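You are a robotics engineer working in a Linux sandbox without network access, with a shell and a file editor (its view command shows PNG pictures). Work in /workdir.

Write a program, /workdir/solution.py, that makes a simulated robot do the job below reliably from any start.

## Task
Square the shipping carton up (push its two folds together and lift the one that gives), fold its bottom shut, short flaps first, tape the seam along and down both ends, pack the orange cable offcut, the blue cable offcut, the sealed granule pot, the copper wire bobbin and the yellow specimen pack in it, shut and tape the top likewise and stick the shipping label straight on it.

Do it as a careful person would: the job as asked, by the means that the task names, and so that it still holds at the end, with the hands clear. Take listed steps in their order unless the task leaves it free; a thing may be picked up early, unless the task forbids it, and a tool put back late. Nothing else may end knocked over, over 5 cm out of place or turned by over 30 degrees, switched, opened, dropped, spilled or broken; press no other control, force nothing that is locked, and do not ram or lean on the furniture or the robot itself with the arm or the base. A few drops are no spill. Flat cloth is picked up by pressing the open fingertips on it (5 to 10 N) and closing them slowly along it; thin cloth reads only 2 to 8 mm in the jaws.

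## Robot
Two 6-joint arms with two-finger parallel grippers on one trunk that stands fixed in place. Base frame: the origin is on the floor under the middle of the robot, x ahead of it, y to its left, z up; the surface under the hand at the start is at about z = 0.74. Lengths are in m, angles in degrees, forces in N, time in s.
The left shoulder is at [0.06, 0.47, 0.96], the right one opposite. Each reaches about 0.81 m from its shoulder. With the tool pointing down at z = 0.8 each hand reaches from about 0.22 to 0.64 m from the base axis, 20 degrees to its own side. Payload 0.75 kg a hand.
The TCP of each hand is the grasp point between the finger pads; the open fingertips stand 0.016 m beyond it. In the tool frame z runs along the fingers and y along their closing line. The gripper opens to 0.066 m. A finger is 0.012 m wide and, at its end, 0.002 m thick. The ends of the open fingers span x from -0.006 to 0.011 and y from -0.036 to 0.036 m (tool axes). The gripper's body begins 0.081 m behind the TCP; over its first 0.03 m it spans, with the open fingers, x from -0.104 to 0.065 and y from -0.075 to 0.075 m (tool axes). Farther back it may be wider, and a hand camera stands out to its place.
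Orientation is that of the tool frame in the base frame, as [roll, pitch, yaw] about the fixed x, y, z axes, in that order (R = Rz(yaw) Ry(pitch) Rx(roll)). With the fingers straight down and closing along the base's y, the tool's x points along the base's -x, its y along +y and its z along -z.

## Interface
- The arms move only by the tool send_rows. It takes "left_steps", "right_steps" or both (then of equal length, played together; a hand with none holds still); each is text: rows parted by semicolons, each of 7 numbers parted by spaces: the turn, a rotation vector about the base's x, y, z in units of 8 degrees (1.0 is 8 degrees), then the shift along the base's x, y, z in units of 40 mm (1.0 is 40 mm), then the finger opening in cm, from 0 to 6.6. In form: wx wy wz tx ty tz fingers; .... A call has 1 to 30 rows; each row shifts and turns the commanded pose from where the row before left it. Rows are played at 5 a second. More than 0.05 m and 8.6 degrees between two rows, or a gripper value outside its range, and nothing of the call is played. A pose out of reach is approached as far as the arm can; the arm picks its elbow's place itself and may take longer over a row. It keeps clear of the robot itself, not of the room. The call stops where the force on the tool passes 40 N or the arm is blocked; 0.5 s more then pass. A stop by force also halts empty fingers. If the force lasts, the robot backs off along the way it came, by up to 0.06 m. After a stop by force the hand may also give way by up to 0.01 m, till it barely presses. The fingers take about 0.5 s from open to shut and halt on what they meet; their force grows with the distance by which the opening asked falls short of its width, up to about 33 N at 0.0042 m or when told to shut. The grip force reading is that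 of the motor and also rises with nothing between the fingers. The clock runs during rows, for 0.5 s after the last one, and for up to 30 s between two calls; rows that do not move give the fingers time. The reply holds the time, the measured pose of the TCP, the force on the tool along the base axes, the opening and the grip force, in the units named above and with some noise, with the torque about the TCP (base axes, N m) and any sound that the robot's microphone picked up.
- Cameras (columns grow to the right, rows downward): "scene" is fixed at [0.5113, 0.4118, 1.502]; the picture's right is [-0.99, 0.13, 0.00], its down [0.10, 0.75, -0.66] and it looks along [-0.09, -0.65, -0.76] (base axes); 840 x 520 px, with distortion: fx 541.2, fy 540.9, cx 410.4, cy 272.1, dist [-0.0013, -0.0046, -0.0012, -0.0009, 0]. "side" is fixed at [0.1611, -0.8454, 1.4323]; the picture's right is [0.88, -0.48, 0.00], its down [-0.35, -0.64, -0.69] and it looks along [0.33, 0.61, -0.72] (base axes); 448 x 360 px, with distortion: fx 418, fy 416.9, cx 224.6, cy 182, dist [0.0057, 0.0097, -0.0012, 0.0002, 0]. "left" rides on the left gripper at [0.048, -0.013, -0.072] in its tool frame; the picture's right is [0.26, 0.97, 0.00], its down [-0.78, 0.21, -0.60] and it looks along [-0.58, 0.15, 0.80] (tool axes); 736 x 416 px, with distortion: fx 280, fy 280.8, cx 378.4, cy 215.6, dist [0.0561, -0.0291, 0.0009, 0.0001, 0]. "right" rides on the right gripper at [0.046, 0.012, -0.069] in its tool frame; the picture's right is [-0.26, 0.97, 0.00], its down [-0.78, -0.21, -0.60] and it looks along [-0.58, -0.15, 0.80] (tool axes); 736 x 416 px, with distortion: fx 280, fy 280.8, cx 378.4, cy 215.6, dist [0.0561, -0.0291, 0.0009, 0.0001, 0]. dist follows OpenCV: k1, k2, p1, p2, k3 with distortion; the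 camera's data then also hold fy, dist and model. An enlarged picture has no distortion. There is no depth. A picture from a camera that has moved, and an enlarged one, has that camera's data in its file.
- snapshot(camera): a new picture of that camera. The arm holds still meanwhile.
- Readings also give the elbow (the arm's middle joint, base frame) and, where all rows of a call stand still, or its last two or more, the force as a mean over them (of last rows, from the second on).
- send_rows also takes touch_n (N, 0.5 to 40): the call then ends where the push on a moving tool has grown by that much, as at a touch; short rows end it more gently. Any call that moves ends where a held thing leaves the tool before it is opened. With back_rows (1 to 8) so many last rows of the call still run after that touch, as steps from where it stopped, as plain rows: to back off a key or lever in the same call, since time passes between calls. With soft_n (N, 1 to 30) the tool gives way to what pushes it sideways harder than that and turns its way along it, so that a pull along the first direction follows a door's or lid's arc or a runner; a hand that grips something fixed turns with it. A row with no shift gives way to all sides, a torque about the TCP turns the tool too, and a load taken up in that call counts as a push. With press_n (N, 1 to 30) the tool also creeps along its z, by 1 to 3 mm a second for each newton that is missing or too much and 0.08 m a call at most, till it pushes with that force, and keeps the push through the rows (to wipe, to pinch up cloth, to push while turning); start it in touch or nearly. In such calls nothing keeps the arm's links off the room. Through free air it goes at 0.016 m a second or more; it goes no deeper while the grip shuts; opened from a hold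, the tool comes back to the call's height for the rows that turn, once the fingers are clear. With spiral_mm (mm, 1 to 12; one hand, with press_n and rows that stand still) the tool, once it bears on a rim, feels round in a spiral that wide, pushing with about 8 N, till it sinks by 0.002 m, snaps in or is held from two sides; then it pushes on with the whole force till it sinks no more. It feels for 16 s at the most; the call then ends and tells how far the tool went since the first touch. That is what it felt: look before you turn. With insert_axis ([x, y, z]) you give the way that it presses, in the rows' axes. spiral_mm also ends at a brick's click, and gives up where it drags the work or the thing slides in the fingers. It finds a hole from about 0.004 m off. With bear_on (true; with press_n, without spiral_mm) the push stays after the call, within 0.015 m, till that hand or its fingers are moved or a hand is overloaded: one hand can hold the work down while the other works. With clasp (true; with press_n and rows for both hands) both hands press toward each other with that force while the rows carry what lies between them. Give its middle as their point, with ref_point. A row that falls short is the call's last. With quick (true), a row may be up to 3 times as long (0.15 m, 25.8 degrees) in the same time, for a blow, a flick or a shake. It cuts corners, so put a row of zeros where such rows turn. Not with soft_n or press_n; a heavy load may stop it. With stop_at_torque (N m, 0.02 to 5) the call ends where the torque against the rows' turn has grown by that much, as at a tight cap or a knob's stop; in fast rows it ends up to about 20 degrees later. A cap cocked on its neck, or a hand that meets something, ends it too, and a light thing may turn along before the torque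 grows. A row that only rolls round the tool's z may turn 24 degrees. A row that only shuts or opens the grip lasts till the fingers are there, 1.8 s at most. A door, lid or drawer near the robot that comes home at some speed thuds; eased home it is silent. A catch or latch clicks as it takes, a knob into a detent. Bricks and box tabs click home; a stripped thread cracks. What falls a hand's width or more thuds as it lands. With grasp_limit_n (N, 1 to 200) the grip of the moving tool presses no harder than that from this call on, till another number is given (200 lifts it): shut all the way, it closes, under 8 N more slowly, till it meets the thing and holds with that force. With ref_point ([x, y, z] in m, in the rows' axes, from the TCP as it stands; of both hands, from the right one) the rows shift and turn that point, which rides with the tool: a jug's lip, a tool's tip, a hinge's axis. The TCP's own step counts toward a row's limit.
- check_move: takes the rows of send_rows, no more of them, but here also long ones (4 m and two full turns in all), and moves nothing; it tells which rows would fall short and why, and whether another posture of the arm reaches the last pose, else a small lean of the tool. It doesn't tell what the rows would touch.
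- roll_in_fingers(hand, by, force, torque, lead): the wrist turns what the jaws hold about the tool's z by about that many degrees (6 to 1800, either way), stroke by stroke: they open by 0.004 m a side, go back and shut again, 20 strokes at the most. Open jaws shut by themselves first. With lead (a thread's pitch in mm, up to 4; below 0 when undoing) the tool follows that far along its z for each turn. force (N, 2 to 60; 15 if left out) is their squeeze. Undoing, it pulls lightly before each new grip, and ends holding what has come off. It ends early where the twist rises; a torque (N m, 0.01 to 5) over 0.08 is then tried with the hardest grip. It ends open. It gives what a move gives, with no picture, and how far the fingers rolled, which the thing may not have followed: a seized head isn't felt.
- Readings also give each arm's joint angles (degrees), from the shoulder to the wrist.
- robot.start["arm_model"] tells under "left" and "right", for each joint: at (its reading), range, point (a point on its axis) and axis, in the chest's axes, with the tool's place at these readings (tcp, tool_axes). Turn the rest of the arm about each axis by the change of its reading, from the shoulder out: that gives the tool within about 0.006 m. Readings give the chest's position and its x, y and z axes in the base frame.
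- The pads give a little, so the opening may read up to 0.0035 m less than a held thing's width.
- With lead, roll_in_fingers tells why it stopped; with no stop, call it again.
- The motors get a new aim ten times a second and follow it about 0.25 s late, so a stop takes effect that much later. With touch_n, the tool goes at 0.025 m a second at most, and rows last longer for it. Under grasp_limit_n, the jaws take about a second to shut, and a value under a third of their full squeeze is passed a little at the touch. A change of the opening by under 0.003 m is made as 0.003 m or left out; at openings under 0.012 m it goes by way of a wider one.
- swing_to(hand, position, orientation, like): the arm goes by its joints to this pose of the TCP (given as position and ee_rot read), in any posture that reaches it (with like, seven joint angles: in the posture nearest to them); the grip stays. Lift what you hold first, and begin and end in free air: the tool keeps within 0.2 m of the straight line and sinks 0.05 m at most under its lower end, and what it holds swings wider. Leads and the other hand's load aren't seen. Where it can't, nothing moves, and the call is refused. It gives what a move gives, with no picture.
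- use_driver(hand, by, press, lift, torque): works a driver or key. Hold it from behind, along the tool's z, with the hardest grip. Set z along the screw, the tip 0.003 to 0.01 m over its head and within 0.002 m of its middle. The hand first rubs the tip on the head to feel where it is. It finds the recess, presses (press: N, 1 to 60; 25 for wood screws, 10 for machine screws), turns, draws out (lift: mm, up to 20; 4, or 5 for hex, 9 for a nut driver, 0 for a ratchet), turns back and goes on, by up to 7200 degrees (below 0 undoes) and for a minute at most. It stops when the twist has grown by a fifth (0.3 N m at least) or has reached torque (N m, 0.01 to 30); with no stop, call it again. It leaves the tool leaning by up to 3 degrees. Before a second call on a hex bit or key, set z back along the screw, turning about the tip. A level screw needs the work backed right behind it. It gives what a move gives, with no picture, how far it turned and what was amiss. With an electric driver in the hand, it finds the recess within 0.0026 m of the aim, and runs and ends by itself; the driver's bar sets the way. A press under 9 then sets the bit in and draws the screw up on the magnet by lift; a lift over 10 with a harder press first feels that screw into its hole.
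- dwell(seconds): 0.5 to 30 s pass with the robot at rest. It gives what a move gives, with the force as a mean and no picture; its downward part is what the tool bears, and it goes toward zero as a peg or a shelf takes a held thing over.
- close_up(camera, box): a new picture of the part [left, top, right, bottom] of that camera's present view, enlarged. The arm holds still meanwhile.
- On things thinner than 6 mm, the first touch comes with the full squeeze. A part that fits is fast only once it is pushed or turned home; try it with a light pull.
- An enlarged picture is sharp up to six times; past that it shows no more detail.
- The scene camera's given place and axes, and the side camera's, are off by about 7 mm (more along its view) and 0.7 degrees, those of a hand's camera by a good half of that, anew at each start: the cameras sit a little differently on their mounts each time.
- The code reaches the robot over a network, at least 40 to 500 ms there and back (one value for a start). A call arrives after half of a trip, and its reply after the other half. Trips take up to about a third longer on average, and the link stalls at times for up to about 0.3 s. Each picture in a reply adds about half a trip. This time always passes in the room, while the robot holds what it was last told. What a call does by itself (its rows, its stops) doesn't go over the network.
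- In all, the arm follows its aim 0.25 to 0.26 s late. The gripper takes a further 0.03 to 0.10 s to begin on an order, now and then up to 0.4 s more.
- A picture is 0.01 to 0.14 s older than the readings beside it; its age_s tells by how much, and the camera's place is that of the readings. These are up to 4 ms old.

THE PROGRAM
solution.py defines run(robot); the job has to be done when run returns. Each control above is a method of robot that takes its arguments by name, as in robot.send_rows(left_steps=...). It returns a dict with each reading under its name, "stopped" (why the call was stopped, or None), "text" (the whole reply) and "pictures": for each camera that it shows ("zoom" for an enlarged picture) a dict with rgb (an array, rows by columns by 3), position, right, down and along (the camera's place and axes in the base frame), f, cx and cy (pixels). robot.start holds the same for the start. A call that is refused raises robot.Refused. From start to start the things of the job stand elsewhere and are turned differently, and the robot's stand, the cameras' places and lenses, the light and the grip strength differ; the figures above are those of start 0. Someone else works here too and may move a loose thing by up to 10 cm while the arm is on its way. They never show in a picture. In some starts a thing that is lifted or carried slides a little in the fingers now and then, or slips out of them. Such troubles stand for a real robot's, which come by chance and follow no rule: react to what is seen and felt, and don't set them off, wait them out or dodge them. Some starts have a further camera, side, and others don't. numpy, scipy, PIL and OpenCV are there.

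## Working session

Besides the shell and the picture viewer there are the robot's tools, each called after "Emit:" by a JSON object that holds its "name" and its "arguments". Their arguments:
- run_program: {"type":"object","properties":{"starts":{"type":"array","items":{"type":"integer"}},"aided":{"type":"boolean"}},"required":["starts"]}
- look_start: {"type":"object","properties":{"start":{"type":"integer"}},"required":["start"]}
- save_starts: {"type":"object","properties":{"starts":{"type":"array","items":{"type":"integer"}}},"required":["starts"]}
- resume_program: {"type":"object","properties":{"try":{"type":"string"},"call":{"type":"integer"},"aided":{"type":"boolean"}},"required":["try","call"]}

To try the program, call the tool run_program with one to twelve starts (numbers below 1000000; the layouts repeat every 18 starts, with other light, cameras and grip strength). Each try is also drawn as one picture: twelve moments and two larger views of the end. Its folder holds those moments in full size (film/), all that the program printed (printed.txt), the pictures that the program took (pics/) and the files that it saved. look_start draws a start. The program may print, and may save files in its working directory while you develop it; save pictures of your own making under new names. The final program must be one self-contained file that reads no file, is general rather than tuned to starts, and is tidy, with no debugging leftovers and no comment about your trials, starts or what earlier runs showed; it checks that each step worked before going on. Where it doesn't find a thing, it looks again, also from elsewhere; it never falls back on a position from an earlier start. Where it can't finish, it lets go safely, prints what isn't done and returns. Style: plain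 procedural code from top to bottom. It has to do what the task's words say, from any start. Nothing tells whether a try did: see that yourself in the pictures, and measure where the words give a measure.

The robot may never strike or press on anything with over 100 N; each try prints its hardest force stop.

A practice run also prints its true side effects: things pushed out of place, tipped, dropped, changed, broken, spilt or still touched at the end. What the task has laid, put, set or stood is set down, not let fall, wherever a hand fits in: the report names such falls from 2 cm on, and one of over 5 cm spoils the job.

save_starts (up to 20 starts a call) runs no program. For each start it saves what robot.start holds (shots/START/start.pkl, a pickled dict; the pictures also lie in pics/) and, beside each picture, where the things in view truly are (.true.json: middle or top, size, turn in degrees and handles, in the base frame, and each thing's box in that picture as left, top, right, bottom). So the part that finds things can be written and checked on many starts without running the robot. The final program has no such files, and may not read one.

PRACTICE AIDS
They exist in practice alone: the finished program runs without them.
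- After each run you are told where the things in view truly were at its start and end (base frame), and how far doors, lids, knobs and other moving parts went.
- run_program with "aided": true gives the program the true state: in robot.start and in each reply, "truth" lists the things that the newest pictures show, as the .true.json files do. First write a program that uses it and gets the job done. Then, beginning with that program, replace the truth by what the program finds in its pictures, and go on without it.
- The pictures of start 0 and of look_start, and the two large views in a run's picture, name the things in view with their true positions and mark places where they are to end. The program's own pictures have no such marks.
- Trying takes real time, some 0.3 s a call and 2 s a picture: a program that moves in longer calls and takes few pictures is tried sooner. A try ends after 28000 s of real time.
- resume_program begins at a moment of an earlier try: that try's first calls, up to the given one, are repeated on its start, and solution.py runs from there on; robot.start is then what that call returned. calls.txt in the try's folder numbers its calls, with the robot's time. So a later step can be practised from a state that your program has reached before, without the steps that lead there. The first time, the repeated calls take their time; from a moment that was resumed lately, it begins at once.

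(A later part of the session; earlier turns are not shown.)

```bash
cd /workdir && cat src/g_carton.py src/h_square.py
```

```text
# ---------------------------------------------------------------- the carton

HALF_LENGTH, HALF_WIDTH, HALF_HEIGHT, FLAP = 0.1235, 0.0885, 0.0505, 0.085
MIDDLE = {"lying": TABLE + HALF_WIDTH, "bottom up": TABLE + 0.136, "upright": TABLE + 0.0555}
# S["box"] holds x, y, the azimuth of its length, how far its walls are out of square, and how far its upper flaps are folded in:
# the short ones ahead and behind, the long ones on the left and on the right


def carton_parts(box, stance):
    """The corners of the carton's body and of its flaps."""
    x, y, az, skew = box[:4]
    along, across = X * HALF_LENGTH, heading(90 + skew) * HALF_WIDTH
    parts = [A([a * along + b * across + c * Z * HALF_HEIGHT for a, b, c in product((1, -1), repeat=3)])]
    for up, angles in ((Z, box[4:]), (-Z, [0] * 4 * (stance != "upright"))):
        for (out, side), angle in zip(((along, across), (-along, across), (across, along), (-across, along)), angles):
            tip = FLAP * (up * cos(angle) - unit(out) * sin(angle))
            parts.append(A([out + up * (HALF_HEIGHT + 0.002 * sin(angle)) + k * tip + j * (side - 0.003 * unit(side)) for k in (0, 1) for j in (1, -1)]))
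    return [frame(x, y, az, MIDDLE[stance])(part @ rot(X, 90 * (stance == "lying")).T) for part in parts]


def note_carton(box, stance=None):
    S["box"], S["stance"] = A(box, float), stance or S["stance"]
    body, *flaps = carton_parts(S["box"], S["stance"])
    faces = [body[[0, 1, 2, 3]], body[[4, 5, 6, 7]], body[[0, 1, 4, 5]], body[[2, 3, 6, 7]], *flaps]
    S["clouds"]["carton"] = np.concatenate([np.linspace(np.linspace(a, b, 16), np.linspace(c, d, 16), 16).reshape(-1, 3) for a, b, c, d in faces])
    S["clouds"].pop("flat", None)


def carton_axes():
    """The carton's middle on the floor, its azimuth, and the directions along it and across it."""
    x, y, az = S["box"][:3]
    return A([x, y, 0]), az, heading(az), heading(az + 90)


def best_fit(views, shape, guess, spread):
    """Fit a shape near a guess and, unless its outline agrees well, from other places up to 0.1 m off. None if none agrees."""
    best = (0.55, None)
    for dx, dy in sorted(product((0, 0.07, -0.07), repeat=2), key=np.linalg.norm):
        x, _, agree = fit(views, shape, guess + np.r_[dx, dy, np.zeros(len(guess) - 2)], spread, (36, 24, 16, 10, 6, 4, 3))
        best = max(best, (agree[:, 0].sum() / max(60, agree[:, 1].sum()), x), key=lambda tried: tried[0])
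        if best[0] > 0.75:
            break
    return best[1]


def sees_carton(hands=HANDS, loose=15):
    """Look at the carton and note its pose and how its flaps stand; they may be as many degrees from their noted angles as loose says."""
    def shape(x):
        """Its seeming size is fitted too, since the cameras' distance is not known exactly."""
        middle = at_height(x, MIDDLE[S["stance"]])
        return [("card", [middle + (part - middle) * x[8] for part in carton_parts(x[:8], S["stance"])])]

    spread = [0.03, 0.03, 10, 0.3 if S["stance"] == "upright" else 6, *[loose] * 4, 0.015]
    for turn, slope in ((0, 50), (25, 60), (-25, 40)):
        travel(**{h: vantage(h, S["clouds"]["carton"], {"left": -75, "right": 80}[h] + turn, slope) for h in hands})
        box = best_fit([look(h) for h in hands], shape, np.r_[S["box"], 0.98], spread)
        if box is not None:
            note_carton(box[:8])
            return True
    return False


def see_carton(hands=HANDS, loose=15):
    if not sees_carton(hands, loose):
        raise Failed("the carton was not found")


def see_flat():
    for turn, slope in ((0, 62), (25, 50), (-25, 70)):
        views = [look_from("right", *vantage("right", S["clouds"]["flat"], 20 + turn, slope))]
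        flat = best_fit(views, flat_shape, S["at"]["flat"], (0.03, 0.03, 10))
        if flat is not None:
            return note("flat", flat)
    raise Failed("the flat carton was not found")


# ---------------------------------------------------------------- holding it between both hands

STEEP_TILT, LOW_TILT, SPLAY = 40, 80, 30
OFF_MIDDLE = 0.023  # how far from the middle of its walls' height the carton is clasped to be turned over
SQUEEZE, CLASP_GAP = 0.006, 0.042  # how far into its wall each hand is sent at first, and how far its fingers are apart
LIGHT, FIRM = 0.01, 0.018  # how far the two hands together are to stay behind their aims, to slide the carton and to lift it
CLASP_FORCE = 15  # but they push no harder than this


def clasp_on(point, az, tilt, spin, clear=-SQUEEZE):
    """Waypoints that put the open fingertips of both hands at the carton's end walls, on either side of a point."""
    poses = {}
    for hand, inward, R in (("left", heading(az), tool(az, tilt, -spin)), ("right", -heading(az), tool(az + 180, max(tilt, LOW_TILT), spin))):
        poses[hand] = tip_at(point - inward * (HALF_LENGTH + clear), R, CLASP_GAP)
    return poses


def together(poses, **options):
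    """Play a list of waypoints for both hands."""
    return go(**{h: [both[h] for both in poses] for h in HANDS}, **options)


def carry(keys, firmness):
    """Clasp the carton at the first of some poses, each given as for clasp_on, carry it through the others and let go."""
    if travel(**clasp_on(*keys[0], 0.022)):
        raise Failed("the hands could not get to the carton's ends")
    settle(**clasp_on(*keys[0], 0.022))
    squeeze = SQUEEZE
    together([clasp_on(*keys[0])], step=0.005, hold=1)
    legs = [np.linspace(a, b, int(np.abs((b - a) / [0.012, 0.012, 0.012, 3, 4, 6]).max()) + 2)[1:] for a, b in zip(*[[np.r_[key] for key in keys[k:]] for k in (0, 1)])]
    path = np.concatenate([[np.r_[keys[0]]] * 2, *legs])
    for way in np.split(path, [1, 2, 3, *range(5, len(path) - 1, 6)]):
        behind = (lag("right") - lag("left")) @ heading(way[0][3])
        push = S["reply"]["right_contact_force"] @ heading(way[0][3])
        squeeze = np.clip(squeeze + min((firmness - behind) / 2.5, (CLASP_FORCE - push) / 5000), 0.002, firmness)
        for h in HANDS:
            straighten(h)
        if together([clasp_on(k[:3], *k[3:], -squeeze) for k in way]):
            drop = min(fingertips(h)[2] for h in HANDS) - keys[-1][0][2]
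            go(**{h: [shifted(h, -Z * drop)] for h in HANDS}, step=0.008)
            break
    apart_by = unit(at_height(fingertips("left") - fingertips("right"), 0)) * (squeeze + 0.025)
    go(left=[shifted("left", apart_by)], right=[shifted("right", -apart_by)], step=0.006)
    for h in HANDS:
        rebase(h)


# ---------------------------------------------------------------- squaring the carton up

FOLD, SHORT_WALL = 0.2055, 0.17  # from the flat carton's middle to its folds; from a fold to the next crease
LAST_PUSH = 0.05  # how far the left hand pushes its fold on, to bring the walls past the upright
GYRATION = 0.125  # of the flat carton, on the table
LYING_CLASP, FLIP_HEIGHT = TABLE + 0.13, TABLE + 0.23


def knife(p, az, tilt, gap, finger=1):
    """The waypoint with one finger above the other and the lower one's tip at p, or with finger -1 the upper one's."""
    R = max((tool(az, tilt, roll) for roll in (90, -90)), key=lambda R: -R[0, 0])
    return tip_at(p + R[:, 1] * np.sign(R[2, 1]) * finger * (gap / 2 + 0.001), R, gap)


def at_folds(flat, z):
    """Waypoints that put the shut left hand before the left fold, and the right hand's upper fingertip before the raised right one."""
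    middle, e = at_height(flat, z), heading(flat[2])
    return {"left": knife(middle - e * (FOLD + 0.014), flat[2], 33, 0), "right": knife(middle + e * (FOLD + 0.023), flat[2] + 180, 35, 0.013)}


def pushing(flat):
    """The left hand's waypoint when it has pushed its fold on."""
    return knife(at_height(flat, TABLE + 0.005) + heading(flat[2]) * (LAST_PUSH + 0.002 - FOLD), flat[2], 45, 0)


def tube_of(flat):
    """The carton that a flat one opens into."""
    return np.r_[flat[:2] - heading(flat[2])[:2] * (SHORT_WALL / 2 - LAST_PUSH), flat[2], np.zeros(5)]


def squaring_place():
    """The place for the flat carton that leaves most room for opening it, when it leans over its left fold, and for turning it over."""
    cloud = obstacles("flat", *ITEMS)

    def worth(flat):
        point = at_height(tube_of(flat), LYING_CLASP)
        poses = [*at_folds(flat, TABLE).items(), ("left", pushing(flat)), *clasp_on(point, flat[2], 90, 90, 0.025).items(),
                 *clasp_on(at_height(point, FLIP_HEIGHT), flat[2], 90, 180).items()]
        along, across, up = ((cloud - at_height(flat, TABLE)) @ rot(Z, flat[2])).T
        beside = np.max([np.abs(across) - 0.137, along - FOLD, 0.7 * (-FOLD - np.clip(up - LAST_PUSH, 0, 0.08) - along)], 0).min()
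        least = min(beside, flat[0] - S["edge"] - 0.035, margin(poses, cloud), 0.025)
        return least - 0.03 * np.linalg.norm((flat - [0.35, -0.3, -90]) * [1, 1, 0.004])

    return max(map(A, product(np.arange(0.32, 0.42, 0.01), np.arange(-0.38, -0.14, 0.01), range(-99, -77, 3))), key=worth)


def drag_plan(flat, goal):
    """Where on the flat carton to press, in which orientation, and to which pose to draw it next.

    Drawn at a point beside the line of its middle it turns; a turn may so need a longer way than the goal asks for."""
    cloud = obstacles("flat", "platform")
    for share, turn, extra, ahead in product((1, 0.7, 0.4), (1, 0.5, 0), (0, 0.03, -0.03, 0.06, -0.06, 0.1), (0.03, 0, 0.07, -0.03)):
        step = (goal - flat) * [share, share, turn] + Y * extra
        way = np.linalg.norm(step[:2]) + 1e-6
        spot = A([ahead, -GYRATION ** 2 * np.radians(step[2]) / way, 0.0125]) @ rot(Z, azimuth(step) - flat[2] - step[2] / 2).T
        if (np.abs(spot[:2]) < (0.15, 0.09)).all() and apart(frame(*flat + step)(filled(FLAT, 0.02)), cloud) > 0.01:
            R = press_on("right", "flat", OPEN, [frame(*at)(spot) for at in (flat, flat + step)])
            if R is not None:
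                return spot, R, flat + step
    raise Failed("there is no room to draw the flat carton")


def drag_flat(goal):
    """Slide the flat carton to its place under the fingertips."""
    for tries in range(8):
        see_flat()
        flat = S["at"]["flat"]
        if np.linalg.norm((flat - goal) * [1, 1, 0.0025]) < 0.008 + 0.003 * tries:
            return
        spot, R, target = drag_plan(flat, goal)
        way = [tip_at(frame(*at)(spot) - Z * 7 * give("right", frame(*at)(spot)), rot(Z, at[2] - (flat[2] + target[2]) / 2) @ R, OPEN) for at in (flat, target)]
        travel(right=(at_height(way[0][0], TABLE + 0.055), *way[0][1:]))
        move("right", *way, step=0.008, turn=2)
        move("right", shifted("right", at_height(-lag("right"), 0)), step=0.004)
        move("right", shifted("right", Z * 0.06), step=0.02)
        note("flat", target)
    raise Failed("the flat carton could not be drawn to where both hands reach it")


def open_flat():
    """Push the folds together and lift the right one, over and past the upright, since the creases spring back."""
    flat = S["at"]["flat"]
    e = heading(flat[2])
    travel(**at_folds(flat, TABLE + 0.025))
    settle(**at_folds(flat, TABLE + 0.025))
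    together([at_folds(flat, TABLE - 0.002)], step=0.006)
    eased = Z * (lag("right")[2] - 0.0012)
    jammed = go(left=[shifted("left", e * 0.002), shifted("left", e * 0.013 - Z * 0.001)],
                right=[shifted("right", eased), shifted("right", eased - e * 0.027)], step=0.004)
    (start, R), hinge = pose("right"), at_height(flat, TABLE + 0.007) + e * (FOLD - SHORT_WALL + LAST_PUSH + 0.026)
    depth = 10 * give("right", hinge)

    def swing(w):
        return e * cos(w) + Z * sin(w)

    def lifting(w, gap=0.013):
        return start + SHORT_WALL * (swing(w) - swing(2)) - 0.006 * swing(w) + R[:, 1] * np.sign(R[2, 1]) * (gap - 0.013) / 2, None, gap

    def on_top(first, last, depth):
        """The upper fingertip presses on the top wall, so that the carton cannot slide away; the lower one lies behind the fold."""
        return [knife(hinge + SHORT_WALL * swing(w) - 0.026 * e - depth * Z, flat[2] + 180, 13, 0.032, -1)
                for w in np.linspace(first, last, int(abs(last - first) / 2) + 1)]

    if (jammed or move("right", *map(lifting, range(4, 73, 2)), *(lifting(72, gap) for gap in (0.019, 0.025, 0.032)), hold=2)
            or go(left=[pushing(flat)], right=on_top(100, 100, depth), step=0.004, turn=1.5, hold=2)):
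        move("right", (start + e * 0.04 + Z * 0.025, R, OPEN), step=0.008)
        return False
    depth += np.clip(depth - lag("right")[2], -0.005, 0.006)
    move("right", *on_top(100, 100, depth), hold=2)
    move("left", shifted("left", -e * 0.06 + Z * 0.04), shifted("left", -e * 0.16 + Z * 0.13), step=0.025)
    move("right", *on_top(100, 134, depth))
    wait(25)
    move("right", *on_top(134, 94, depth - 0.007))
    move("right", shifted("right", Z * 0.04 + e * 0.03), step=0.006)
    note_carton(tube_of(flat), "lying")
    if sees_carton(loose=2):
        return True
    del S["clouds"]["carton"]
    note("flat", flat)
    return False


# ---------------------------------------------------------------- turning it over and moving it

def work_place():
    """Where the carton is folded and taped. It is turned away from a near leaflet, the more so when it stands low."""
    near = np.clip((0.6 - S["at"].get("leaflet", [1])[0]) / 0.1, 0, 1.1) * (1 if S["stance"] == "upright" else 0.62)
    return A([np.clip(S["edge"] + 0.115, 0.35, 0.385), -0.17, -47]) - near * A([0.032, 0.038, 13])


def standing_place(y, keys):
    """A place near y for the carton to stand squarely before the robot, with room for the hands at the clasps that keys gives for it."""
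    cloud = obstacles("carton", *ITEMS)

    def worth(place):
        body = filled(carton_parts(np.r_[place, np.zeros(5)], "upright")[0], 0.03)
        hands = margin([pair for key in keys(place) for pair in clasp_on(*key, 0.015).items()], cloud)
        return min(hands, apart(body, cloud), place[0] - S["edge"] - 0.06, 0.025) - 0.05 * np.linalg.norm(place[:2] - [work_place()[0], y])

    return max((A([x, y + dy, -90]) for x in np.arange(0.3, 0.4, 0.015) for dy in np.arange(-0.08, 0.11, 0.02)), key=worth)


def stand_bottom_up():
    """Clasp the lying carton and turn its bottom flaps up."""
    rise = LYING_CLASP - MIDDLE["lying"]

    def standing(place):
        return [(at_height(place, z) + X * rise, -90, 90, 180) for z in (FLIP_HEIGHT, MIDDLE["bottom up"] + OFF_MIDDLE - 0.002)]

    for _ in range(3):
        (centre, az, e, n), lying = carton_axes(), S["box"]
        place, point = standing_place(-0.17, standing), at_height(centre, LYING_CLASP) - e * rise * sin(lying[3]) - n * OFF_MIDDLE
        carry([(point, az, 90, 90), *((at_height(point, FLIP_HEIGHT), az, 90, spin) for spin in (90, 180)), *standing(place)], FIRM)
        note_carton(np.r_[place, lying[3], 0, 0, 0, 0], "bottom up")
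        if sees_carton(loose=3):
            return
        note_carton(lying, "lying")
        see_carton(loose=2)
    raise Failed("the carton could not be stood on its top flaps")


def flap_grips(box, splay, gap, lift=0):
    """Waypoints that put both hands' fingers astride the upper short flaps, with these bent outward by splay."""
    grips = {}
    for hand, side in (("left", -1), ("right", 1)):
        out = side * heading(box[2] + box[3])
        hinge = at_height(box, carton_top() - 0.006 + lift) + side * heading(box[2]) * (HALF_LENGTH - 0.002)
        R = max((tool(azimuth(-out), SPLAY, roll) for roll in (90, -90)), key=lambda R: -R[0, 0])
        grips[hand] = tip_at(hinge + 0.06 * (Z * cos(splay[hand]) + out * sin(splay[hand])), R, gap)
    return grips


def carry_to(place):
    """Lift the standing carton by its short flaps and set it down at another place, with its walls square."""
    for _ in range(4):
        box, goal, splayed = S["box"][:4], np.r_[place, 0], {h: SPLAY for h in HANDS}
        now = {"left": -S["box"][5], "right": -S["box"][4]}
        travel(**flap_grips(box, now, OPEN, 0.05))
        settle(**flap_grips(box, now, OPEN, 0.05))
        together([flap_grips(box, now, OPEN), flap_grips(box, splayed, 0.04), flap_grips(box, splayed, 0)], step=0.008, hold=4)
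        way = [flap_grips(box + (goal - box) * k, splayed, 0, 0.02) for k in np.linspace(0, 1, 9)]
        together([*way, flap_grips(goal, splayed, 0, -0.001)], step=0.008, turn=3, hold=1)
        together([flap_grips(goal, splayed, 0.06)] * 3 + [flap_grips(goal, splayed, 0.06, 0.06)], step=0.015)
        note_carton(np.r_[goal, -SPLAY / 2, -SPLAY / 2, S["box"][6:]])
        see_carton(loose=10)
        if np.linalg.norm((S["box"][:4] - goal) * [1, 1, 0.003, 0.004]) < 0.022:
            return
    raise Failed("the carton could not be put in place")


def slide_to(place, within=0.022):
    """Clasp the standing carton by its end walls and slide it to another place."""
    for _ in range(4):
        if np.linalg.norm((S["box"][:3] - place) * [1, 1, 0.003]) < within:
            return
        carry([(at_height(at, MIDDLE[S["stance"]]), at[2], STEEP_TILT, 0) for at in (S["box"], place)], LIGHT)
        note_carton(np.r_[place, S["box"][3:]])
        see_carton(loose=3)


def stand_upright():
    """Slide the carton round until it stands squarely before the robot, clasp it and turn its taped bottom down."""
    def turning(place):
        high, start, end = [at_height(place, z) for z in (FLIP_HEIGHT - 0.01, MIDDLE["bottom up"] - OFF_MIDDLE, MIDDLE["upright"] + OFF_MIDDLE - 0.002)]
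        return [(start, place[2], LOW_TILT, 180), (high, place[2], 90, 180), (high, place[2], 90, 0), (end, place[2], LOW_TILT, 0)]

    for _ in range(3):
        place = standing_place(-0.22, turning)
        clear_table(place[1] + 0.31)
        slide_to(place)
        before = S["box"]
        carry(turning(before), FIRM)
        note_carton(np.r_[before[:3], np.zeros(5)], "upright")
        if sees_carton(loose=5) and is_taped_below():
            return
        note_carton(before, "bottom up")
        if not (sees_carton(loose=3) and is_taped()):
            break
    raise Failed("the carton could not be stood on its taped bottom")
```

```bash
cd /workdir && cat src/j_tape.py src/z_run.py
```

```text
# ---------------------------------------------------------------- the tape gun

GUN_GRIP, GUN_TILT = 0.052, 25  # where on its handle it is taken, and at what tilt
GUN_SWINGS = (47, 38, 28, 57)  # how far it may swing down in the fingers when it is lifted
SWINGING_GRIP = 15  # a grip so light that it swings as far as it can, which keeps the wrist bent all along the seam
FIRST_LEAN, LAST_LEAN = 61, -67  # of the gun on the two end walls


def gun_in_hand(x):
    """The gun's origin and axes in the tool frame, from how far it has swung and twisted, and slid along its three axes."""
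    G = rot(Z, 180) @ rot(Y, x[0]) @ DOWN @ rot(Z, x[1])
    return A([0.002, 0, -0.009]) - G @ (A([GUN_GRIP - 0.004, 0, 0]) + x[2:5]), G


def note_gun(x):
    S["gun"] = A(x, float)
    origin, G = gun_in_hand(S["gun"])
    S["load"]["right"] = origin + np.concatenate([filled(part, 0.025) for part in (HANDLE, ROLL, NOSE)]) @ G.T


def roller_at(p, forward, lean):
    """The waypoint that puts the gun's roller at p, its nose leaning that far from straight down toward the way it goes."""
    origin, G = gun_in_hand(S["gun"])
    nose, roll = forward * sin(lean) - Z * cos(lean), -forward * cos(lean) - Z * sin(lean)
    R = np.stack([nose, roll, np.cross(nose, roll)], 1) @ G.T
    return p - R @ (origin + G @ ROLLER), R


def gun_grip(place, tilt, spare):
    """The pose that grips the lying gun; a little askew where the wrist would else have less than that leeway there and just above."""
    p = at_height(frame(*place)(X * GUN_GRIP), TABLE + 0.021)
    return p, max((tool(place[2] + turn, tilt, 180) for turn in (0, 3, -3, 6, -6, 9, -9)),
                  key=lambda R: min(spare, *(leeway("right", p + Z * up, R) for up in (0, 0.02, 0.04, 0.07))))


def has_gun():
    return "right" in S["load"] and 0.015 < opening("right") < 0.027


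def take_gun():
    for _ in range(4):
        S["load"].pop("right", None)
        note(GUN, S["at"][GUN])
        if not seek(GUN, [look_from("right", *vantage("right", S["clouds"][GUN], S["at"][GUN][2], 70))]):
            search(GUN)
        S.setdefault("gun home", S["at"][GUN])
        p, R = gun_grip(S["at"][GUN], GUN_TILT, 0.004)
        travel(right=(p - 0.05 * R[:, 2], R, 0.045))
        settle(right=(p - 0.05 * R[:, 2], R))
        if not touch("right", 0.05 * R[:, 2], 12):
            grip("right", 0, hold=6, grasp_limit_n=SWINGING_GRIP)
            move("right", shifted("right", Z * 0.1, R @ rot(Y, 10)), step=0.006, turn=1)
            move("right", shifted("right", Z * 0.08), step=0.012, hold=2)
            grip("right", 0, grasp_limit_n=200)
            note_gun([GUN_SWINGS[0], 0, 0, 0, 0])
            if has_gun():
                return S["clouds"].pop(GUN)
        let_go("right", 0.045)
    raise Failed("the tape gun could not be taken")


def put_gun_down(place):
    """Nose first, so that it swings level in the fingers as it comes down. If it has slipped out, it is fetched again."""
    for _ in range(3):
        if not has_gun():
            take_gun()
        p, R = gun_grip(place, np.clip(S["gun"][0] - 3, 20, 33), 0.014)
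        travel(right=(p + Z * 0.1, R))
        if has_gun():
            if move("right", (p + Z * 0.002,), step=0.006, hold=2):
                move("right", (p + Z * 0.002, R), step=0.003, turn=1)
            let_go("right", 0.045)
            return note(GUN, place)
    raise Failed("the tape gun could not be put down")


def sees_gun():
    """Hold the gun over the seam and measure, looking along the seam, how it hangs in the fingers."""
    centre, az, e, _ = carton_axes()
    travel(right=roller_at(at_height(centre, carton_top() + 0.1) + e * 0.03, -e, 0))

    def shape(x):
        (p, R), (origin, G) = pose("right"), gun_in_hand(x)
        return [("tape", [p + (origin + part @ G.T) @ R.T for part in (ROLL, BAND)])]

    whole = pose("right")[0] + S["load"]["right"] @ pose("right")[1].T
    for turn, slope in ((0, 15), (15, 30), (-15, 25)):
        view = look_from("left", *vantage("left", whole, az + turn, slope))
        fits = [fit([view], shape, (swing, 0, 0, 0, 0), (8, 0.7, 0.006, 0.002, 0.008), (30, 20, 12, 8, 5, 3)) for swing in GUN_SWINGS]
        x, _, agree = max(fits, key=lambda tried: tried[2][0, 0])
        if has_gun() and agree[0, 0] > max(14, 0.25 * agree[0, 1]):
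            note_gun(x)
            return True
    return False


def tape_seam():
    """Run the tape up the far end, along the seam and down the near end, while the left hand holds the flaps and the carton."""
    centre, az, e, n = carton_axes()
    top, wall = at_height(centre, carton_top()), HALF_LENGTH + ROLLER_RADIUS

    def roller(along, up, lean, press=0, aside=0):
        """A waypoint for the roller; press is in newtons, downward."""
        p = top + e * along + Z * up + n * aside
        return roller_at(p - press * give("right", p) * (1.3 * Z + 0.3 * n), -e, lean)

    def roll(*points, step=0.004, aside=0):
        move("right", *(roller(*point, aside=aside) for point in points), step=step, turn=3, hold=1)

    def holding(along, press):
        return top + e * along - Z * (0.002 + press * give("left", top + e * along))

    def hold_down(R, gap):
        travel(left=tip_at(top + Z * 0.075, R, gap))
        move("left", tip_at(holding(0, 15), R), step=0.006, hold=1)

    def tape_wall(side, lean, ups, asides):
        """Push the roller on an end wall, deeper and farther aside until the tape is heard to unroll, and roll it through these heights."""
        for aside, depth in product(asides, (-0.004, 0.008, 0.013, 0.018, 0.023)):
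            S["heard"] = ""
            roll((side * (wall - depth), ups[0], lean), step=0.003, aside=aside)
            if "rip" in S["heard"]:
                break
        roll(*((side * (wall - max(depth, 0.004) - 0.005), up, lean) for up in ups[1:]), step=0.003, aside=aside)

    travel(right=roller(wall + 0.02, -0.04, FIRST_LEAN))
    settle(right=roller(wall + 0.02, -0.04, FIRST_LEAN))
    hold_down(tool(az, 48), OPEN)
    tape_wall(1, FIRST_LEAN, (-0.038, -0.042, 0.02), (0, -0.011, 0.011))
    move("left", tip_at(holding(-0.07, 11), tool(az, 48)), step=0.008)
    roll((wall, 0.04, 50), (0.104, 0.035, 0), step=0.008)
    settle(right=roller(0.104, 0.035, 0))
    roll((0.104, ROLLER_RADIUS, 0, 14))
    roll((0.04, ROLLER_RADIUS, 0, 14))
    move("left", shifted("left", Z * 0.07), shifted("left", Z * 0.1 + n * 0.16))
    roll((-0.04, ROLLER_RADIUS, 0, 14), (-0.118, ROLLER_RADIUS, -5, 14))
    roll((-0.125, 0.03, -10), (-wall - 0.014, 0.015, LAST_LEAN), step=0.008)
    hold_down(tool(-90, 48), 0)
    roll((-wall - 0.014, -0.016, LAST_LEAN))
    tape_wall(-1, LAST_LEAN, (-0.016, -0.045), (0.005, 0.016, -0.006))
    roll((-wall - 0.03, -0.04, -50), (-wall - 0.04, 0.08, -25), step=0.008)
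    move("left", shifted("left", Z * 0.07), shifted("left", Z * 0.1 + n * 0.16))
    note_carton(np.r_[S["box"][:4], 90, 90, 90, 90])


def shows_tape(hand, *lines):
    """Look from a hand's end of the carton whether tape, which is of a stronger colour than the card beside it, lies all along these lines."""
    _, az, _, n = carton_axes()
    view, shares = look_from(hand, *vantage(hand, np.concatenate(lines), az + 180 * (hand == "right"), 35)), []
    for line in lines:
        pixels = project(view, line + np.multiply.outer((0, 0.05, -0.05), n)[:, None])
        middle, *beside = sample(np.float32(view["strength"]), pixels)
        shares.append(np.mean((middle > np.median(beside) + 0.15) | ~in_sight(view, pixels)[0]))
    return min(shares) > 0.9


def is_taped():
    centre, _, e, _ = carton_axes()
    top = at_height(centre, carton_top() - 0.004)
    return all(shows_tape(hand, np.linspace(top, top + out * 0.112, 12), top + out * HALF_LENGTH - np.outer(np.linspace(0.014, 0.034, 5), Z))
               for hand, out in (("left", -e), ("right", e)))


def is_taped_below():
    centre, _, e, _ = carton_axes()
    return any(shows_tape(hand, centre + out * HALF_LENGTH + np.outer(TABLE + np.linspace(0.018, 0.034, 5), Z)) for hand, out in (("left", -e), ("right", e)))


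def tape_up():
    for _ in range(4):
        slide_to(work_place(), 0.04)
        take_gun()
        if sees_gun():
            tape_seam()
        put_gun_down(S["gun home"])
        see_carton(loose=20)
        if is_taped():
            return
    raise Failed("the tape does not lie all along the seam and down both ends")


# ---------------------------------------------------------------- the job

def square_up():
    for _ in range(5):
        goal = squaring_place()
        if margin(at_folds(goal, TABLE).items(), S["clouds"][GUN]) < 0.009:
            take_gun()
            put_gun_down(A([S["gun home"][0], S["gun home"][1] - 0.15, 10]))
            goal = squaring_place()
        clear_table(max(0.03, goal[1] + FOLD + 0.14))
        drag_flat(goal)
        if open_flat():
            return
    raise Failed("the carton would not open")


def turn_bottom_up():
    stand_bottom_up()
    carry_to(work_place())


def pack_all():
    for name in ITEMS:
        pack(name)


def shut_top():
    carry_to(work_place())
    shut_flaps()


def label_carton():
    stick_label()
    check_label()


def clear_hands():
    """Put down what a hand still holds, and take both hands away."""
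    if has_gun() and GUN not in S["clouds"]:
        put_gun_down(S["gun home"])
    for hand, name in product(HANDS, on_table()):
        if hand in S["load"] and name not in S["clouds"]:
            spot = next(free_spots(name, S["at"][name][:2], (-0.45, S["side"] - 0.03))(), S["at"][name])
            set_down(hand, name, spot, S["aim"][hand][1])
    for hand in HANDS:
        travel(**{hand: REST[hand]})


def run(robot):
    begin(robot)
    steps = [("find the things", survey), ("square the carton up", square_up), ("turn it bottom up", turn_bottom_up),
             ("fold its bottom shut", shut_flaps), ("tape its bottom", tape_up), ("stand it upright", stand_upright),
             ("pack the five things", pack_all), ("fold its top shut", shut_top), ("tape its top", tape_up), ("label it", label_carton)]
    for done, (_, step) in enumerate(steps):
        try:
            step()
        except (Failed, robot.Refused) as trouble:
            print("Stopped, since %s. Not done: %s." % (trouble, ", ".join(what for what, _ in steps[done:])))
            break
    else:
        print("The carton is packed, taped and labelled.")
    try:
        clear_hands()
    except robot.Refused as trouble:
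        print("The hands could not be taken away: %s" % trouble)
```

```bash
cd /workdir && cat src/b_vision.py src/c_things.py
```

```text
# ---------------------------------------------------------------- pictures

# hue from, hue to, strength from, strength to, least brightness; all against the grey of the table
COLOURS = {"card": (42, 95, 0.14, 0.55, 0.25), "yellow": (76, 100, 0.42, 9, 0.2), "tape": (48, 75, 0.5, 9, 0.2),
           "orange": (20, 48, 0.36, 9, 0.3), "copper": (25, 55, 0.4, 9, 0.1), "red": (-12, 17, 0.25, 9, 0.2),
           "blue": (200, 260, 0.25, 9, 0.15)}
DARK = 0.36
MARGIN = 8
PLATFORM_FRONT, PLATFORM_TOP = 0.17, 0.833


def view_of(camera, picture):
    """A picture without its distortion, with the camera's data and, for a hand's camera, that hand's reading."""
    K = A([[picture["f"], 0, picture["cx"]], [0, picture.get("fy", picture["f"]), picture["cy"]], [0, 0, 1]])
    size = picture["rgb"].shape[1::-1]
    maps = cv2.initUndistortRectifyMap(K, A(picture.get("dist", np.zeros(5)), float), None, K, size, cv2.CV_32FC1)
    rgb = cv2.remap(np.ascontiguousarray(picture["rgb"], np.float32), *maps, cv2.INTER_LINEAR, borderMode=cv2.BORDER_REPLICATE)
    view = dict(camera=camera, K=K, size=A(size), given=(A(picture["position"]), A([picture[k] for k in ("right", "down", "along")]).T),
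                read=reading(camera) if camera in HANDS else None)
    rgb = cv2.GaussianBlur(rgb, (0, 0), 0.7)
    if camera not in S["grey"]:
        S["grey"][camera] = table_grey(view, rgb)
    view["rgb"] = rgb / S["grey"][camera]
    red, green, blue = np.log(view["rgb"] + 0.04).transpose(2, 0, 1)
    burnt = (rgb[..., :2].min(2) > 246) & (green > blue)  # where red and green are overexposed, only a trace of a warm colour is left
    red, blue = np.where(burnt, (green + 0.03, blue - np.clip(0.3 - green + blue, 0, 1.2 * (green - blue))), (red, blue))
    view.update(hue=np.degrees(np.arctan2(green - blue, red - green)), strength=np.hypot(red - green, green - blue),
                bright=view["rgb"].max(2), white=np.minimum(green, blue) / 0.3, dull=-np.minimum(green, blue) / 0.3)
    view["open"] = camera in HANDS and opening(camera) > OPEN - 0.004
    return view


def table_grey(view, rgb):
    spots = np.mgrid[0.25:0.62:0.004, -0.7:0.3:0.004, TABLE:TABLE + 1].reshape(3, -1).T
    colours = sample(rgb, project(view, spots)[None])[0]
    steps = np.abs(np.diff(np.log(colours + 5), axis=1))
    return np.median(colours[(steps.max(1) < 0.17) & (colours[:, 1] > 65)], 0).astype(np.float32)


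def look(camera):
    return view_of(camera, S["robot"].snapshot(camera=camera)["pictures"][camera])


def placed(view, error=None):
    """The true place and axes of the camera that took a picture."""
    if not view["read"]:
        return view["given"]
    error = S["error"][view["camera"]] if error is None else error
    if view.get("known", (None,))[0] != error.tobytes():
        (p, R), (place, axes) = view["read"], view["given"]
        q, Q = bent(view["camera"], p, R, error[:6], error[6:9])
        view["known"] = error.tobytes(), (q + Q @ R.T @ (place - p + axes @ error[9:12]), Q @ R.T @ axes @ turned(error[12:]))
    return view["known"][1]


def project(view, points, error=None):
    place, axes = placed(view, error)
    d = (A(points) - place) @ axes
    return d[..., :2] / np.maximum(d[..., 2:], 0.01) * np.diag(view["K"])[:2] + view["K"][:2, 2]


def on_level(view, pixels, z):
    """Where the rays through these pixels meet the height z."""
    place, axes = placed(view)
    flat = (A(pixels, float) - view["K"][:2, 2]) / np.diag(view["K"])[:2]
    rays = flat @ axes[:, :2].T + axes[:, 2]
    return place + rays * (z - place[2]) / np.minimum(rays[..., 2:], -0.02)


def sample(image, pixels):
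    return cv2.remap(image, np.float32(np.clip(pixels, -9, 9999)), None, cv2.INTER_LINEAR, borderValue=0)


def in_frame(view, pixels):
    return ((pixels > MARGIN) & (pixels < view["size"] - MARGIN)).all(-1)


def in_sight(view, pixels):
    """Which of these pixels lie in the picture and are not hidden by the hand's own fingers or the robot's platform."""
    fingers = S["fingers"][view["camera"]] if view["open"] and view["camera"] in S["fingers"] else np.float32(view["bright"] < DARK)
    return in_frame(view, pixels) & (sample(fingers, pixels) < 0.5) & (on_level(view, pixels, PLATFORM_TOP)[..., 0] > PLATFORM_FRONT + 0.008)


def ramp(value, at, width):
    return np.clip((value - at) / width + 0.5, 0, 1)


def likeness(view, colour):
    """How much each pixel looks like a colour, from 0 to 1."""
    if colour not in view:
        first, last, weak, strong, dim = COLOURS[colour]
        off = np.abs(wrap(view["hue"] - (first + last) / 2))
        view[colour] = np.float32(ramp(-off, (first - last) / 2, 8) * ramp(view["strength"], weak, 0.6 * weak)
                                  * ramp(-view["strength"], -strong, 0.15) * ramp(view["bright"], dim, 0.1))
    return view[colour]


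# ---------------------------------------------------------------- fitting shapes to outlines

def outline(view, corners, sizes, clear):
    """Points on the outline of a union of convex parts, each as two corners, a share between them and an outward normal."""
    ends = np.cumsum([0, *sizes])
    hulls = [a + cv2.convexHull(np.float32(corners[a:b]), returnPoints=False)[:, 0] for a, b in zip(ends, ends[1:])]
    cover = np.zeros(view["size"][::-1], np.float32)
    for hull in hulls:
        cv2.fillConvexPoly(cover, np.int32(np.round(corners[hull] * 16)), 1, shift=4)
    i, j = np.concatenate(hulls), np.concatenate([np.roll(hull, -1) for hull in hulls])
    length = np.linalg.norm(corners[j] - corners[i], axis=1)
    count = np.clip(np.round(length / 6), 1, 400).astype(int) * (length > 1)
    i, j, t = np.repeat(i, count), np.repeat(j, count), np.concatenate([(np.arange(n) + 0.5) / max(n, 1) for n in count])[:, None]
    points, normals = corners[i] * (1 - t) + corners[j] * t, (corners[j] - corners[i]) @ [[0, -1], [1, 0]] / np.repeat(length, count)[:, None]
    beyond = sample(cover, points[None] + normals[None] * np.linspace(2, clear, 4)[:, None, None]) if len(i) else np.zeros((1, 0))
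    keep = in_frame(view, points) & (beyond.max(0) < 0.5)
    return i[keep], j[keep], t[keep], points[keep], normals[keep]


def match(view, corners, sizes, colour, width):
    """Seek the edge of a colour across the outline, up to width pixels off. Dark pixels may be fingers and tell nothing."""
    i, j, t, points, normals = outline(view, corners, sizes, max(2.5, width / 2))
    steps = np.arange(-width - 2, width + 2.01, 0.5)
    pixels = points[:, None] + normals[:, None] * steps[:, None]
    if not len(i):
        return i, j, t, points, normals, 0
    like, lit = sample(likeness(view, colour), pixels), in_sight(view, pixels)
    if colour in COLOURS:
        lit &= (sample(view["bright"], pixels) > DARK) | (like > 0.5)
    drop = (like[:, :-8] - like[:, 8:]) * lit[:, 8:] * lit[:, :-8]
    offsets = steps[4:-4]
    best = np.argmax(np.minimum(drop, 1 + drop / 10) * (1 - 0.35 * (offsets / width) ** 2), 1)
    peak = drop[np.arange(len(i)), best]
    weights = np.maximum(drop - 0.4 * peak[:, None], 0) * (np.abs(np.arange(len(offsets)) - best[:, None]) <= 6)
    found = peak > 0.5
    edges = points + normals * (weights @ offsets / (weights.sum(1) + 1e-9))[:, None]
    seen = found | (lit[:, len(steps) // 2 - 5] & lit[:, len(steps) // 2 + 5])
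    return i[found], j[found], t[found], edges[found], normals[found], seen.sum()


def fit(views, shape, guess, spread, widths=(20, 12, 6, 3), errors=None, more=None):
    """Fit the parameters of a shape, a list of (colour, convex parts), to its outlines in the views.

    Gives the parameters, how far each may still be off, and for each view how many outline points agree and how many were seen."""
    guess, spread = A(guess, float), A(spread, float)
    x = guess.copy()

    def drawn(x):
        bodies = [(colour, np.concatenate(parts), [len(part) for part in parts]) for colour, parts in shape(x)]
        return [(view, project(view, points, errors and errors(x)[view["camera"]]), sizes, colour)
                for view in views for colour, points, sizes in bodies]

    def misses(x):
        return [((c[i] * (1 - t) + c[j] * t - edges) * normals).sum(1) for (_, c, _, _), (i, j, t, edges, normals, _) in zip(drawn(x), matches)]

    def misfit(x):
        return np.concatenate([*misses(x), more(x) if more else []])

    for width in widths:
        matches = [match(*body, width) for body in drawn(x)]
        r = misfit(x)
        J = np.stack([(misfit(x + step) - r) / 0.01 for step in np.diag(spread) * 0.01], 1)
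        move_by, held = np.zeros(len(x)), len(r) - (len(more(x)) if more else 0)
        for scale in np.geomspace(width / 2, max(1, width / 6), 6):
            weights = np.r_[0.1 / (1 + ((r + J @ move_by)[:held] / scale) ** 2) ** 2 / max(1, width / 4), np.ones(len(r) - held)]
            H = J.T @ (J * weights[:, None]) + np.eye(len(x))
            move_by = -np.linalg.solve(H, J.T @ (weights * r) + (x - guess) / spread)
        x = x + move_by * spread
    agree = A([((np.abs(miss) < 2).sum(), m[5]) for miss, m in zip(misses(x), matches)]).reshape(len(views), -1, 2).sum(1)
    return x, np.sqrt(np.diag(np.linalg.inv(H))) * spread, agree


def frame(x, y, az, z=TABLE):
    """A function that takes points from a thing's own axes to the base frame."""
    R = rot(Z, az)
    return lambda points: A(points, float) @ R.T + [x, y, z]


def block(x, y, z):
    return A([(a, b, c) for a in x for b in y for c in z], float)


def drum(radius, z, centre=(0, 0), corners=16):
    return A([(centre[0] + radius * cos(a), centre[1] + radius * sin(a), h) for a in np.arange(corners) * 360 / corners for h in z])


# ---------------------------------------------------------------- calibration

ERROR_SPREAD = A([0.5, 0.5, 0.5, 2, 2, 2, 0.004, 0.004, 0.004, 0.002, 0.002, 0.006, 0.35, 0.35, 0.35])
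FINGER_CORNERS = A([[0.0075, -0.033, 0.017], [0.0075, 0.033, 0.017]])


def flat_shape(x):
    place = frame(*x[:3])
    panels = ((-0.2025, -0.0375, 0.1325, 0.0075, 0.0135), (-0.0325, 0.2025, 0.1365, 0.0135, 0.0135), (0.0375, 0.2025, 0.132, 0.003, 0.008),
              (-0.2025, 0.0325, 0.1345, 0.002, 0.002), (-0.2055, 0.2055, 0.049, 0.005, 0.012))
    return [("card", [place([(a, -t, za), (a, t, za), (b, t, zb), (b, -t, zb)]) for a, b, t, za, zb in panels])]


def finger_corners(views):
    """Where the corners of the open fingertips lie in a hand's pictures; they are what stays dark in all of them."""
    bright, (p, R) = np.max([view["bright"] for view in views], 0), views[0]["read"]
    found = []
    for corner in FINGER_CORNERS:
        at, beyond = project(views[0], p + A([corner, corner + A([1, -20 * corner[1], 1]) / 1000]) @ R.T, np.zeros(15))
        left, top = np.int32(at) - 50
        patch = bright[top:top + 100, left:left + 100]
        _, labels, stats, _ = cv2.connectedComponentsWithStats(np.uint8(patch < np.percentile(patch, [5, 70]).mean()))
        pixels = np.argwhere(labels == 1 + np.argmax(stats[1:, 4]))[:, ::-1] + [left, top]
        found.append(pixels[np.argmax(pixels @ (beyond - at))])
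    return A(found)


def finger_mask(views):
    """The pixels that a hand's open fingers hide."""
    dark = np.uint8(np.sort([view["bright"] for view in views], 0)[-2] < 0.5)
    return np.float32(cv2.dilate(cv2.morphologyEx(dark, cv2.MORPH_OPEN, np.ones((3, 3))), np.ones((9, 9))))


def calibrate(views, flat):
    """Find the errors of both arms and cameras, and the flat carton's pose, from pictures of it."""
    first = {h: next(view for view in views if view["camera"] == h) for h in HANDS}
    corners = {h: finger_corners([view for view in views if view["camera"] == h]) for h in HANDS}

    def errors(x):
        return {"left": x[3:18], "right": x[18:]}

    def corner_misses(x):
        on_hand = {h: np.r_[np.zeros(9), errors(x)[h][9:]] for h in HANDS}
        return np.ravel([project(first[h], first[h]["read"][0] + FINGER_CORNERS @ first[h]["read"][1].T, on_hand[h]) - corners[h] for h in HANDS]) / 2

    x, sd, agree = fit(views, flat_shape, np.r_[flat, np.zeros(30)], np.r_[0.05, 0.05, 10, ERROR_SPREAD, ERROR_SPREAD],
                      (45, 35, 25, 18, 12, 8, 5, 3), errors, corner_misses)
    return x[:3], errors(x), agree


# ---------------------------------------------------------------- finding things

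ORANGE, BLUE, POT, BOBBIN, PACK = "orange cable offcut", "blue cable offcut", "sealed granule pot", "copper wire bobbin", "yellow specimen pack"
# colour, length, width, height
ITEMS = {ORANGE: ("orange", 0.15, 0.028, 0.028), BLUE: ("blue", 0.15, 0.024, 0.024), POT: ("red", 0.044, 0.044, 0.04),
         BOBBIN: ("copper", 0.048, 0.048, 0.036), PACK: ("yellow", 0.084, 0.042, 0.028)}
TAGS = {BOBBIN: (0.0305, 0.0127), PACK: (0.07, 0.027)}  # the white tags on their tops
LABEL = (0.114, 0.076, TABLE + 0.075)
FEEDER = block((-0.026, 0.084), (-0.059, 0.059), (0, 0.075))
# the tape gun's own axes: from the middle of its handle, x toward the nose, y toward the roll, z along the roll's axis
GUN = "tape gun"
GUN_HEIGHT = TABLE + 0.029
HANDLE = block((-0.058, 0.07), (-0.0105, 0.0105), (-0.013, 0.013))
HUB = drum(0.0365, (0.027,), (0.13, 0.0265))
ROLL = drum(0.0535, (-0.025, 0.025), (0.13, 0.0265))
NOSE = block((0.17, 0.25), (-0.05, 0.02), (-0.029, 0.029))
ROLLER, ROLLER_RADIUS = A([0.234, -0.0335, 0]), 0.012
BAND = np.concatenate([drum(ROLLER_RADIUS, (-0.025, 0.025), ROLLER[:2]), block((0.183,), (0.03,), (-0.025, 0.025))])  # the tape from the roll to the roller


def plan_grid(x, y, z, cell):
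    return np.mgrid[x[0]:x[1]:cell, y[0]:y[1]:cell, z:z + 1][..., 0].transpose(1, 2, 0)


def spread_out(views, grid, image):
    """The median over the views of an image of each, laid on the points of a grid; NaN where none sees it."""
    layers = []
    for view in views:
        pixels, (place, axes) = project(view, grid), placed(view)
        seen = in_sight(view, pixels) & ((grid - place) @ axes[:, 2] > 0.04) & (place[2] - grid[..., 2] > 0.4 * np.linalg.norm(grid - place, axis=2))
        layers.append(np.ma.masked_array(sample(np.float32(image(view)), pixels), ~seen))
    return np.float32(np.ma.median(np.ma.stack(layers), 0).filled(np.nan))


def votes_for(views, colour, grid, holes=1):
    """For each point of a grid: 1 where the views show the colour, -1 where they show another, 0 where none can tell.

    Holes of up to so many cells, such as a glare or a tag, are filled."""
    votes = np.nan_to_num(2 * spread_out(views, grid, lambda view: likeness(view, colour)) - 1)
    return cv2.morphologyEx(votes, cv2.MORPH_CLOSE, np.ones((holes, holes)))


def best_place(votes, grid, pattern, azimuths):
    """Where a pattern of weighted rectangles (x from, x to, y from, y to, weight; later ones cover earlier ones) gathers most votes."""
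    cell, best = grid[1, 0, 0] - grid[0, 0, 0], (-9,)
    half = int(np.abs(A(pattern)[:, :4]).max() * 1.42 / cell) + 1
    offsets = np.mgrid[-half:half + 1, -half:half + 1].transpose(1, 2, 0) * cell
    for az in azimuths:
        x, y = (offsets @ rot(Z, az)[:2, :2]).transpose(2, 0, 1)
        owner = np.max([(k + 1) * ((x >= a) & (x <= b) & (y >= c) & (y <= d)) for k, (a, b, c, d, _) in enumerate(pattern)], 0)
        kernel = (np.r_[0, A(pattern)[:, 4]] / np.maximum(1, np.bincount(owner.ravel(), minlength=len(pattern) + 1)))[owner]
        scores = cv2.filter2D(votes, -1, np.float32(kernel), borderType=cv2.BORDER_CONSTANT)
        at = np.unravel_index(np.argmax(scores), scores.shape)
        best = max(best, (scores[at], *grid[at][:2], az))
    return A(best[1:]), best[0]


def patch(length, width, rim):
    return [(-length / 2 - rim, length / 2 + rim, -width / 2 - rim, width / 2 + rim, -0.3), (-length / 2, length / 2, -width / 2, width / 2, 0.7)]


def refine(views, shape, rough, least=12, share=0.5):
    """Fit a shape's place on the table from a rough one; None unless most of its outline agrees."""
    x, _, agree = fit(views, shape, rough, (0.015, 0.015, 10), (14, 8, 5, 3))
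    return x if agree[:, 0].sum() >= max(least, share * agree[:, 1].sum()) else None


def find_flat(views):
    grid = plan_grid((0.1, 0.68), (-0.7, 0.2), TABLE + 0.008, 0.006)
    rough, score = best_place(votes_for(views, "card", grid), grid, patch(0.41, 0.27, 0.03), range(-135, -44, 3))
    return rough if score > 0.3 else None


def item_corners(name):
    _, length, width, height = ITEMS[name]
    if "cable" in name:
        return drum(width / 2, (-length / 2, length / 2))[:, ::-1] + Z * height / 2
    return drum(width / 2, (0, height)) if length == width else block((-length / 2, length / 2), (-width / 2, width / 2), (0, height))


def item_shape(name):
    colour, _, _, height = ITEMS[name]
    parts = [(colour, drum(0.022, (0.03, 0.04)) if name == POT else item_corners(name))] * (name != BOBBIN)
    if name in TAGS:
        parts.append(("white", block(*A(TAGS[name])[:, None] * [-0.5, 0.5], (height,))))
    return lambda x: [(colour, [frame(*x)(corners)]) for colour, corners in parts]


def find_item(views, name, x_range, y_range):
    """An item's x, y and azimuth, or None."""
    colour, length, width, height = ITEMS[name]
    grid = plan_grid(x_range, y_range, TABLE + height * (0.5 if "cable" in name else 1), 0.003)
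    if name in TAGS:
        votes, (length, width) = tag_votes(views, name, grid), TAGS[name]
    else:
        votes = votes_for(views, colour, grid, 9 if name == POT else 1)
    if "label" in S["at"]:
        votes[(np.abs((grid - at_height(S["at"]["label"], 0)) @ rot(Z, S["at"]["label"][2]) - X * 0.015)[..., :2] < (0.075, 0.062)).all(2)] = -1
    for _ in range(10):
        rough, score = best_place(votes, grid, patch(length, width, 0.012), range(-90, 90, 180 if name == POT else 6))
        place = refine(views, item_shape(name), rough, least=8, share=0.7 if name == BOBBIN else 0.55) if score > 0.15 else None
        if place is not None:
            return place
        votes[np.linalg.norm(grid[..., :2] - rough[:2], axis=2) < 0.025] = -1
    return None


def tag_votes(views, name, grid):
    """Votes for white, where the item's own colour lies near and no other item's right beside it."""
    votes = np.nan_to_num(np.clip(spread_out(views, grid, lambda view: 2 * above_table(view) - 1), -1, 1), nan=-0.5)
    own = np.max([votes_for([view], ITEMS[name][0], grid) for view in views], 0)
    other = np.max([votes_for(views, colour, grid) for colour in {"red", "yellow", "card"} - {ITEMS[name][0], name == PACK and "card"}], 0)
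    return np.where((cv2.dilate(own, np.ones((25, 25))) > 0.3) & (cv2.dilate(other, np.ones((7, 7))) < 0.3), votes, np.float32(-1))


def above_table(view):
    """How much whiter than the table each pixel is."""
    return view["white"] - np.median(view["white"][(view["bright"] > 0.55) & (view["strength"] < 0.08)])


def label_shape(x):
    length, width, height = LABEL
    return [("white", [frame(*x, height)(block((-length / 2, length / 2), (-width / 2, width / 2), (0,)))]),
            ("dull", [frame(*x)(FEEDER)])]


def find_label(views):
    """The middle of the label on its feeder, and the azimuth from its free end to its far end."""
    grid = plan_grid((0.3, 0.75), (-0.25, 0.35), LABEL[2], 0.003)
    votes = np.nan_to_num(np.clip(spread_out(views, grid, lambda view: view["white"] + 0.5), -1, 1))
    rough, score = best_place(votes, grid, [(-0.024, 0.082, -0.057, 0.057, -0.5), (-0.055, 0.057, -0.038, 0.038, 0.5)], range(-45, 46, 3))
    return refine(views, label_shape, rough) if score > 0.3 else None


def gun_shape(x):
    place = frame(*x, GUN_HEIGHT)
    return [("red", [place(HANDLE)]), ("red", [place(HUB)])]


def find_gun(views):
    grid = plan_grid((0.15, 0.8), (-0.9, -0.3), TABLE + 0.048, 0.004)
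    pattern = [(-0.07, 0.08, -0.03, 0.03, -0.2), (-0.058, 0.07, -0.011, 0.011, 0.4), (0.1, 0.16, -0.004, 0.056, 0.4)]
    rough, score = best_place(votes_for(views, "red", grid, 7), grid, pattern, range(-60, 61, 3))
    return refine(views, gun_shape, rough) if score > 0.3 else None


def filled(corners, cell=0.012):
    """Points all over an upright convex thing, from its corners."""
    hull = np.float32(corners[cv2.convexHull(np.float32(corners[:, :2]), returnPoints=False)[:, 0], :2])
    low, high = corners.min(0), corners.max(0)
    rim = np.concatenate([np.linspace(a, b, int(np.linalg.norm(b - a) / cell) + 1, endpoint=False) for a, b in zip(hull, np.roll(hull, -1, 0))])
    inner = [p for p in plan_grid((low[0], high[0]), (low[1], high[1]), 0, cell).reshape(-1, 3)[:, :2] if cv2.pointPolygonTest(hull, tuple(p), False) > 0]
    sides = [np.c_[rim, np.full(len(rim), z)] for z in np.linspace(high[2], low[2], int((high[2] - low[2]) / cell) + 1, endpoint=False)]
    return np.concatenate([*sides, np.c_[np.reshape(inner, (-1, 2)), np.full(len(inner), high[2])]])


def find_table(views):
    """The x of the table's near edge and the y of its left edge."""
    grid = plan_grid((0.15, 0.72), (-0.8, 0.62), TABLE, 0.004)
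    level = spread_out(views, grid, above_table)
    warm = spread_out(views, grid, lambda view: np.log((view["rgb"][..., 0] + 0.04) / (view["rgb"][..., 1] + 0.04)))
    bare = (np.abs(level) < 0.7) & (np.abs(warm - np.nanmedian(warm[40:90])) < 0.03)
    rows, columns = bare[:, 25:260].mean(1), bare[40:].mean(0)
    near = grid[max(k for k in range(45) if k < 5 or rows[k - 3:k].max() < 0.15), 0, 0]
    return near, grid[0, min(k for k in range(250, len(columns)) if k > len(columns) - 4 or columns[k:k + 3].max() < 0.15), 1]


def leaflet_sheet(half_width, cell):
    """Points on the leaning leaflet, from the middle of its foot."""
    return plan_grid((0.008, 0.305), (-half_width, half_width), 0, cell) @ rot(Y, 60)


def find_leaflet(views):
    """The leaflet's foot (x, y, azimuth), from the plane on which the views agree about its print; None if it does not stand near."""
    prints = [np.float32(np.clip(cv2.GaussianBlur(view["white"], (0, 0), 3) - cv2.GaussianBlur(view["white"], (0, 0), 9), -0.4, 0.4)) for view in views]
    sheet, best = leaflet_sheet(0.36, 0.006), (1, None)
    for x, az in product(np.arange(0.45, 0.68, 0.007), range(-16, 17, 4)):
        grid = frame(x, -0.3, az)(sheet)
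        layers = A([sample(image, pixels) * in_sight(view, pixels) for view, image in zip(views, prints) for pixels in [project(view, grid)]])
        agreed = np.convolve((layers.sum(0) ** 2 - (layers ** 2).sum(0)).sum(0), np.ones(60), "same") / (layers ** 2).sum()
        best = max(best, (agreed.max(), np.r_[grid[0, agreed.argmax(), :2] - 0.004 * X[:2], az]), key=lambda tried: tried[0])
    return best[1]
```

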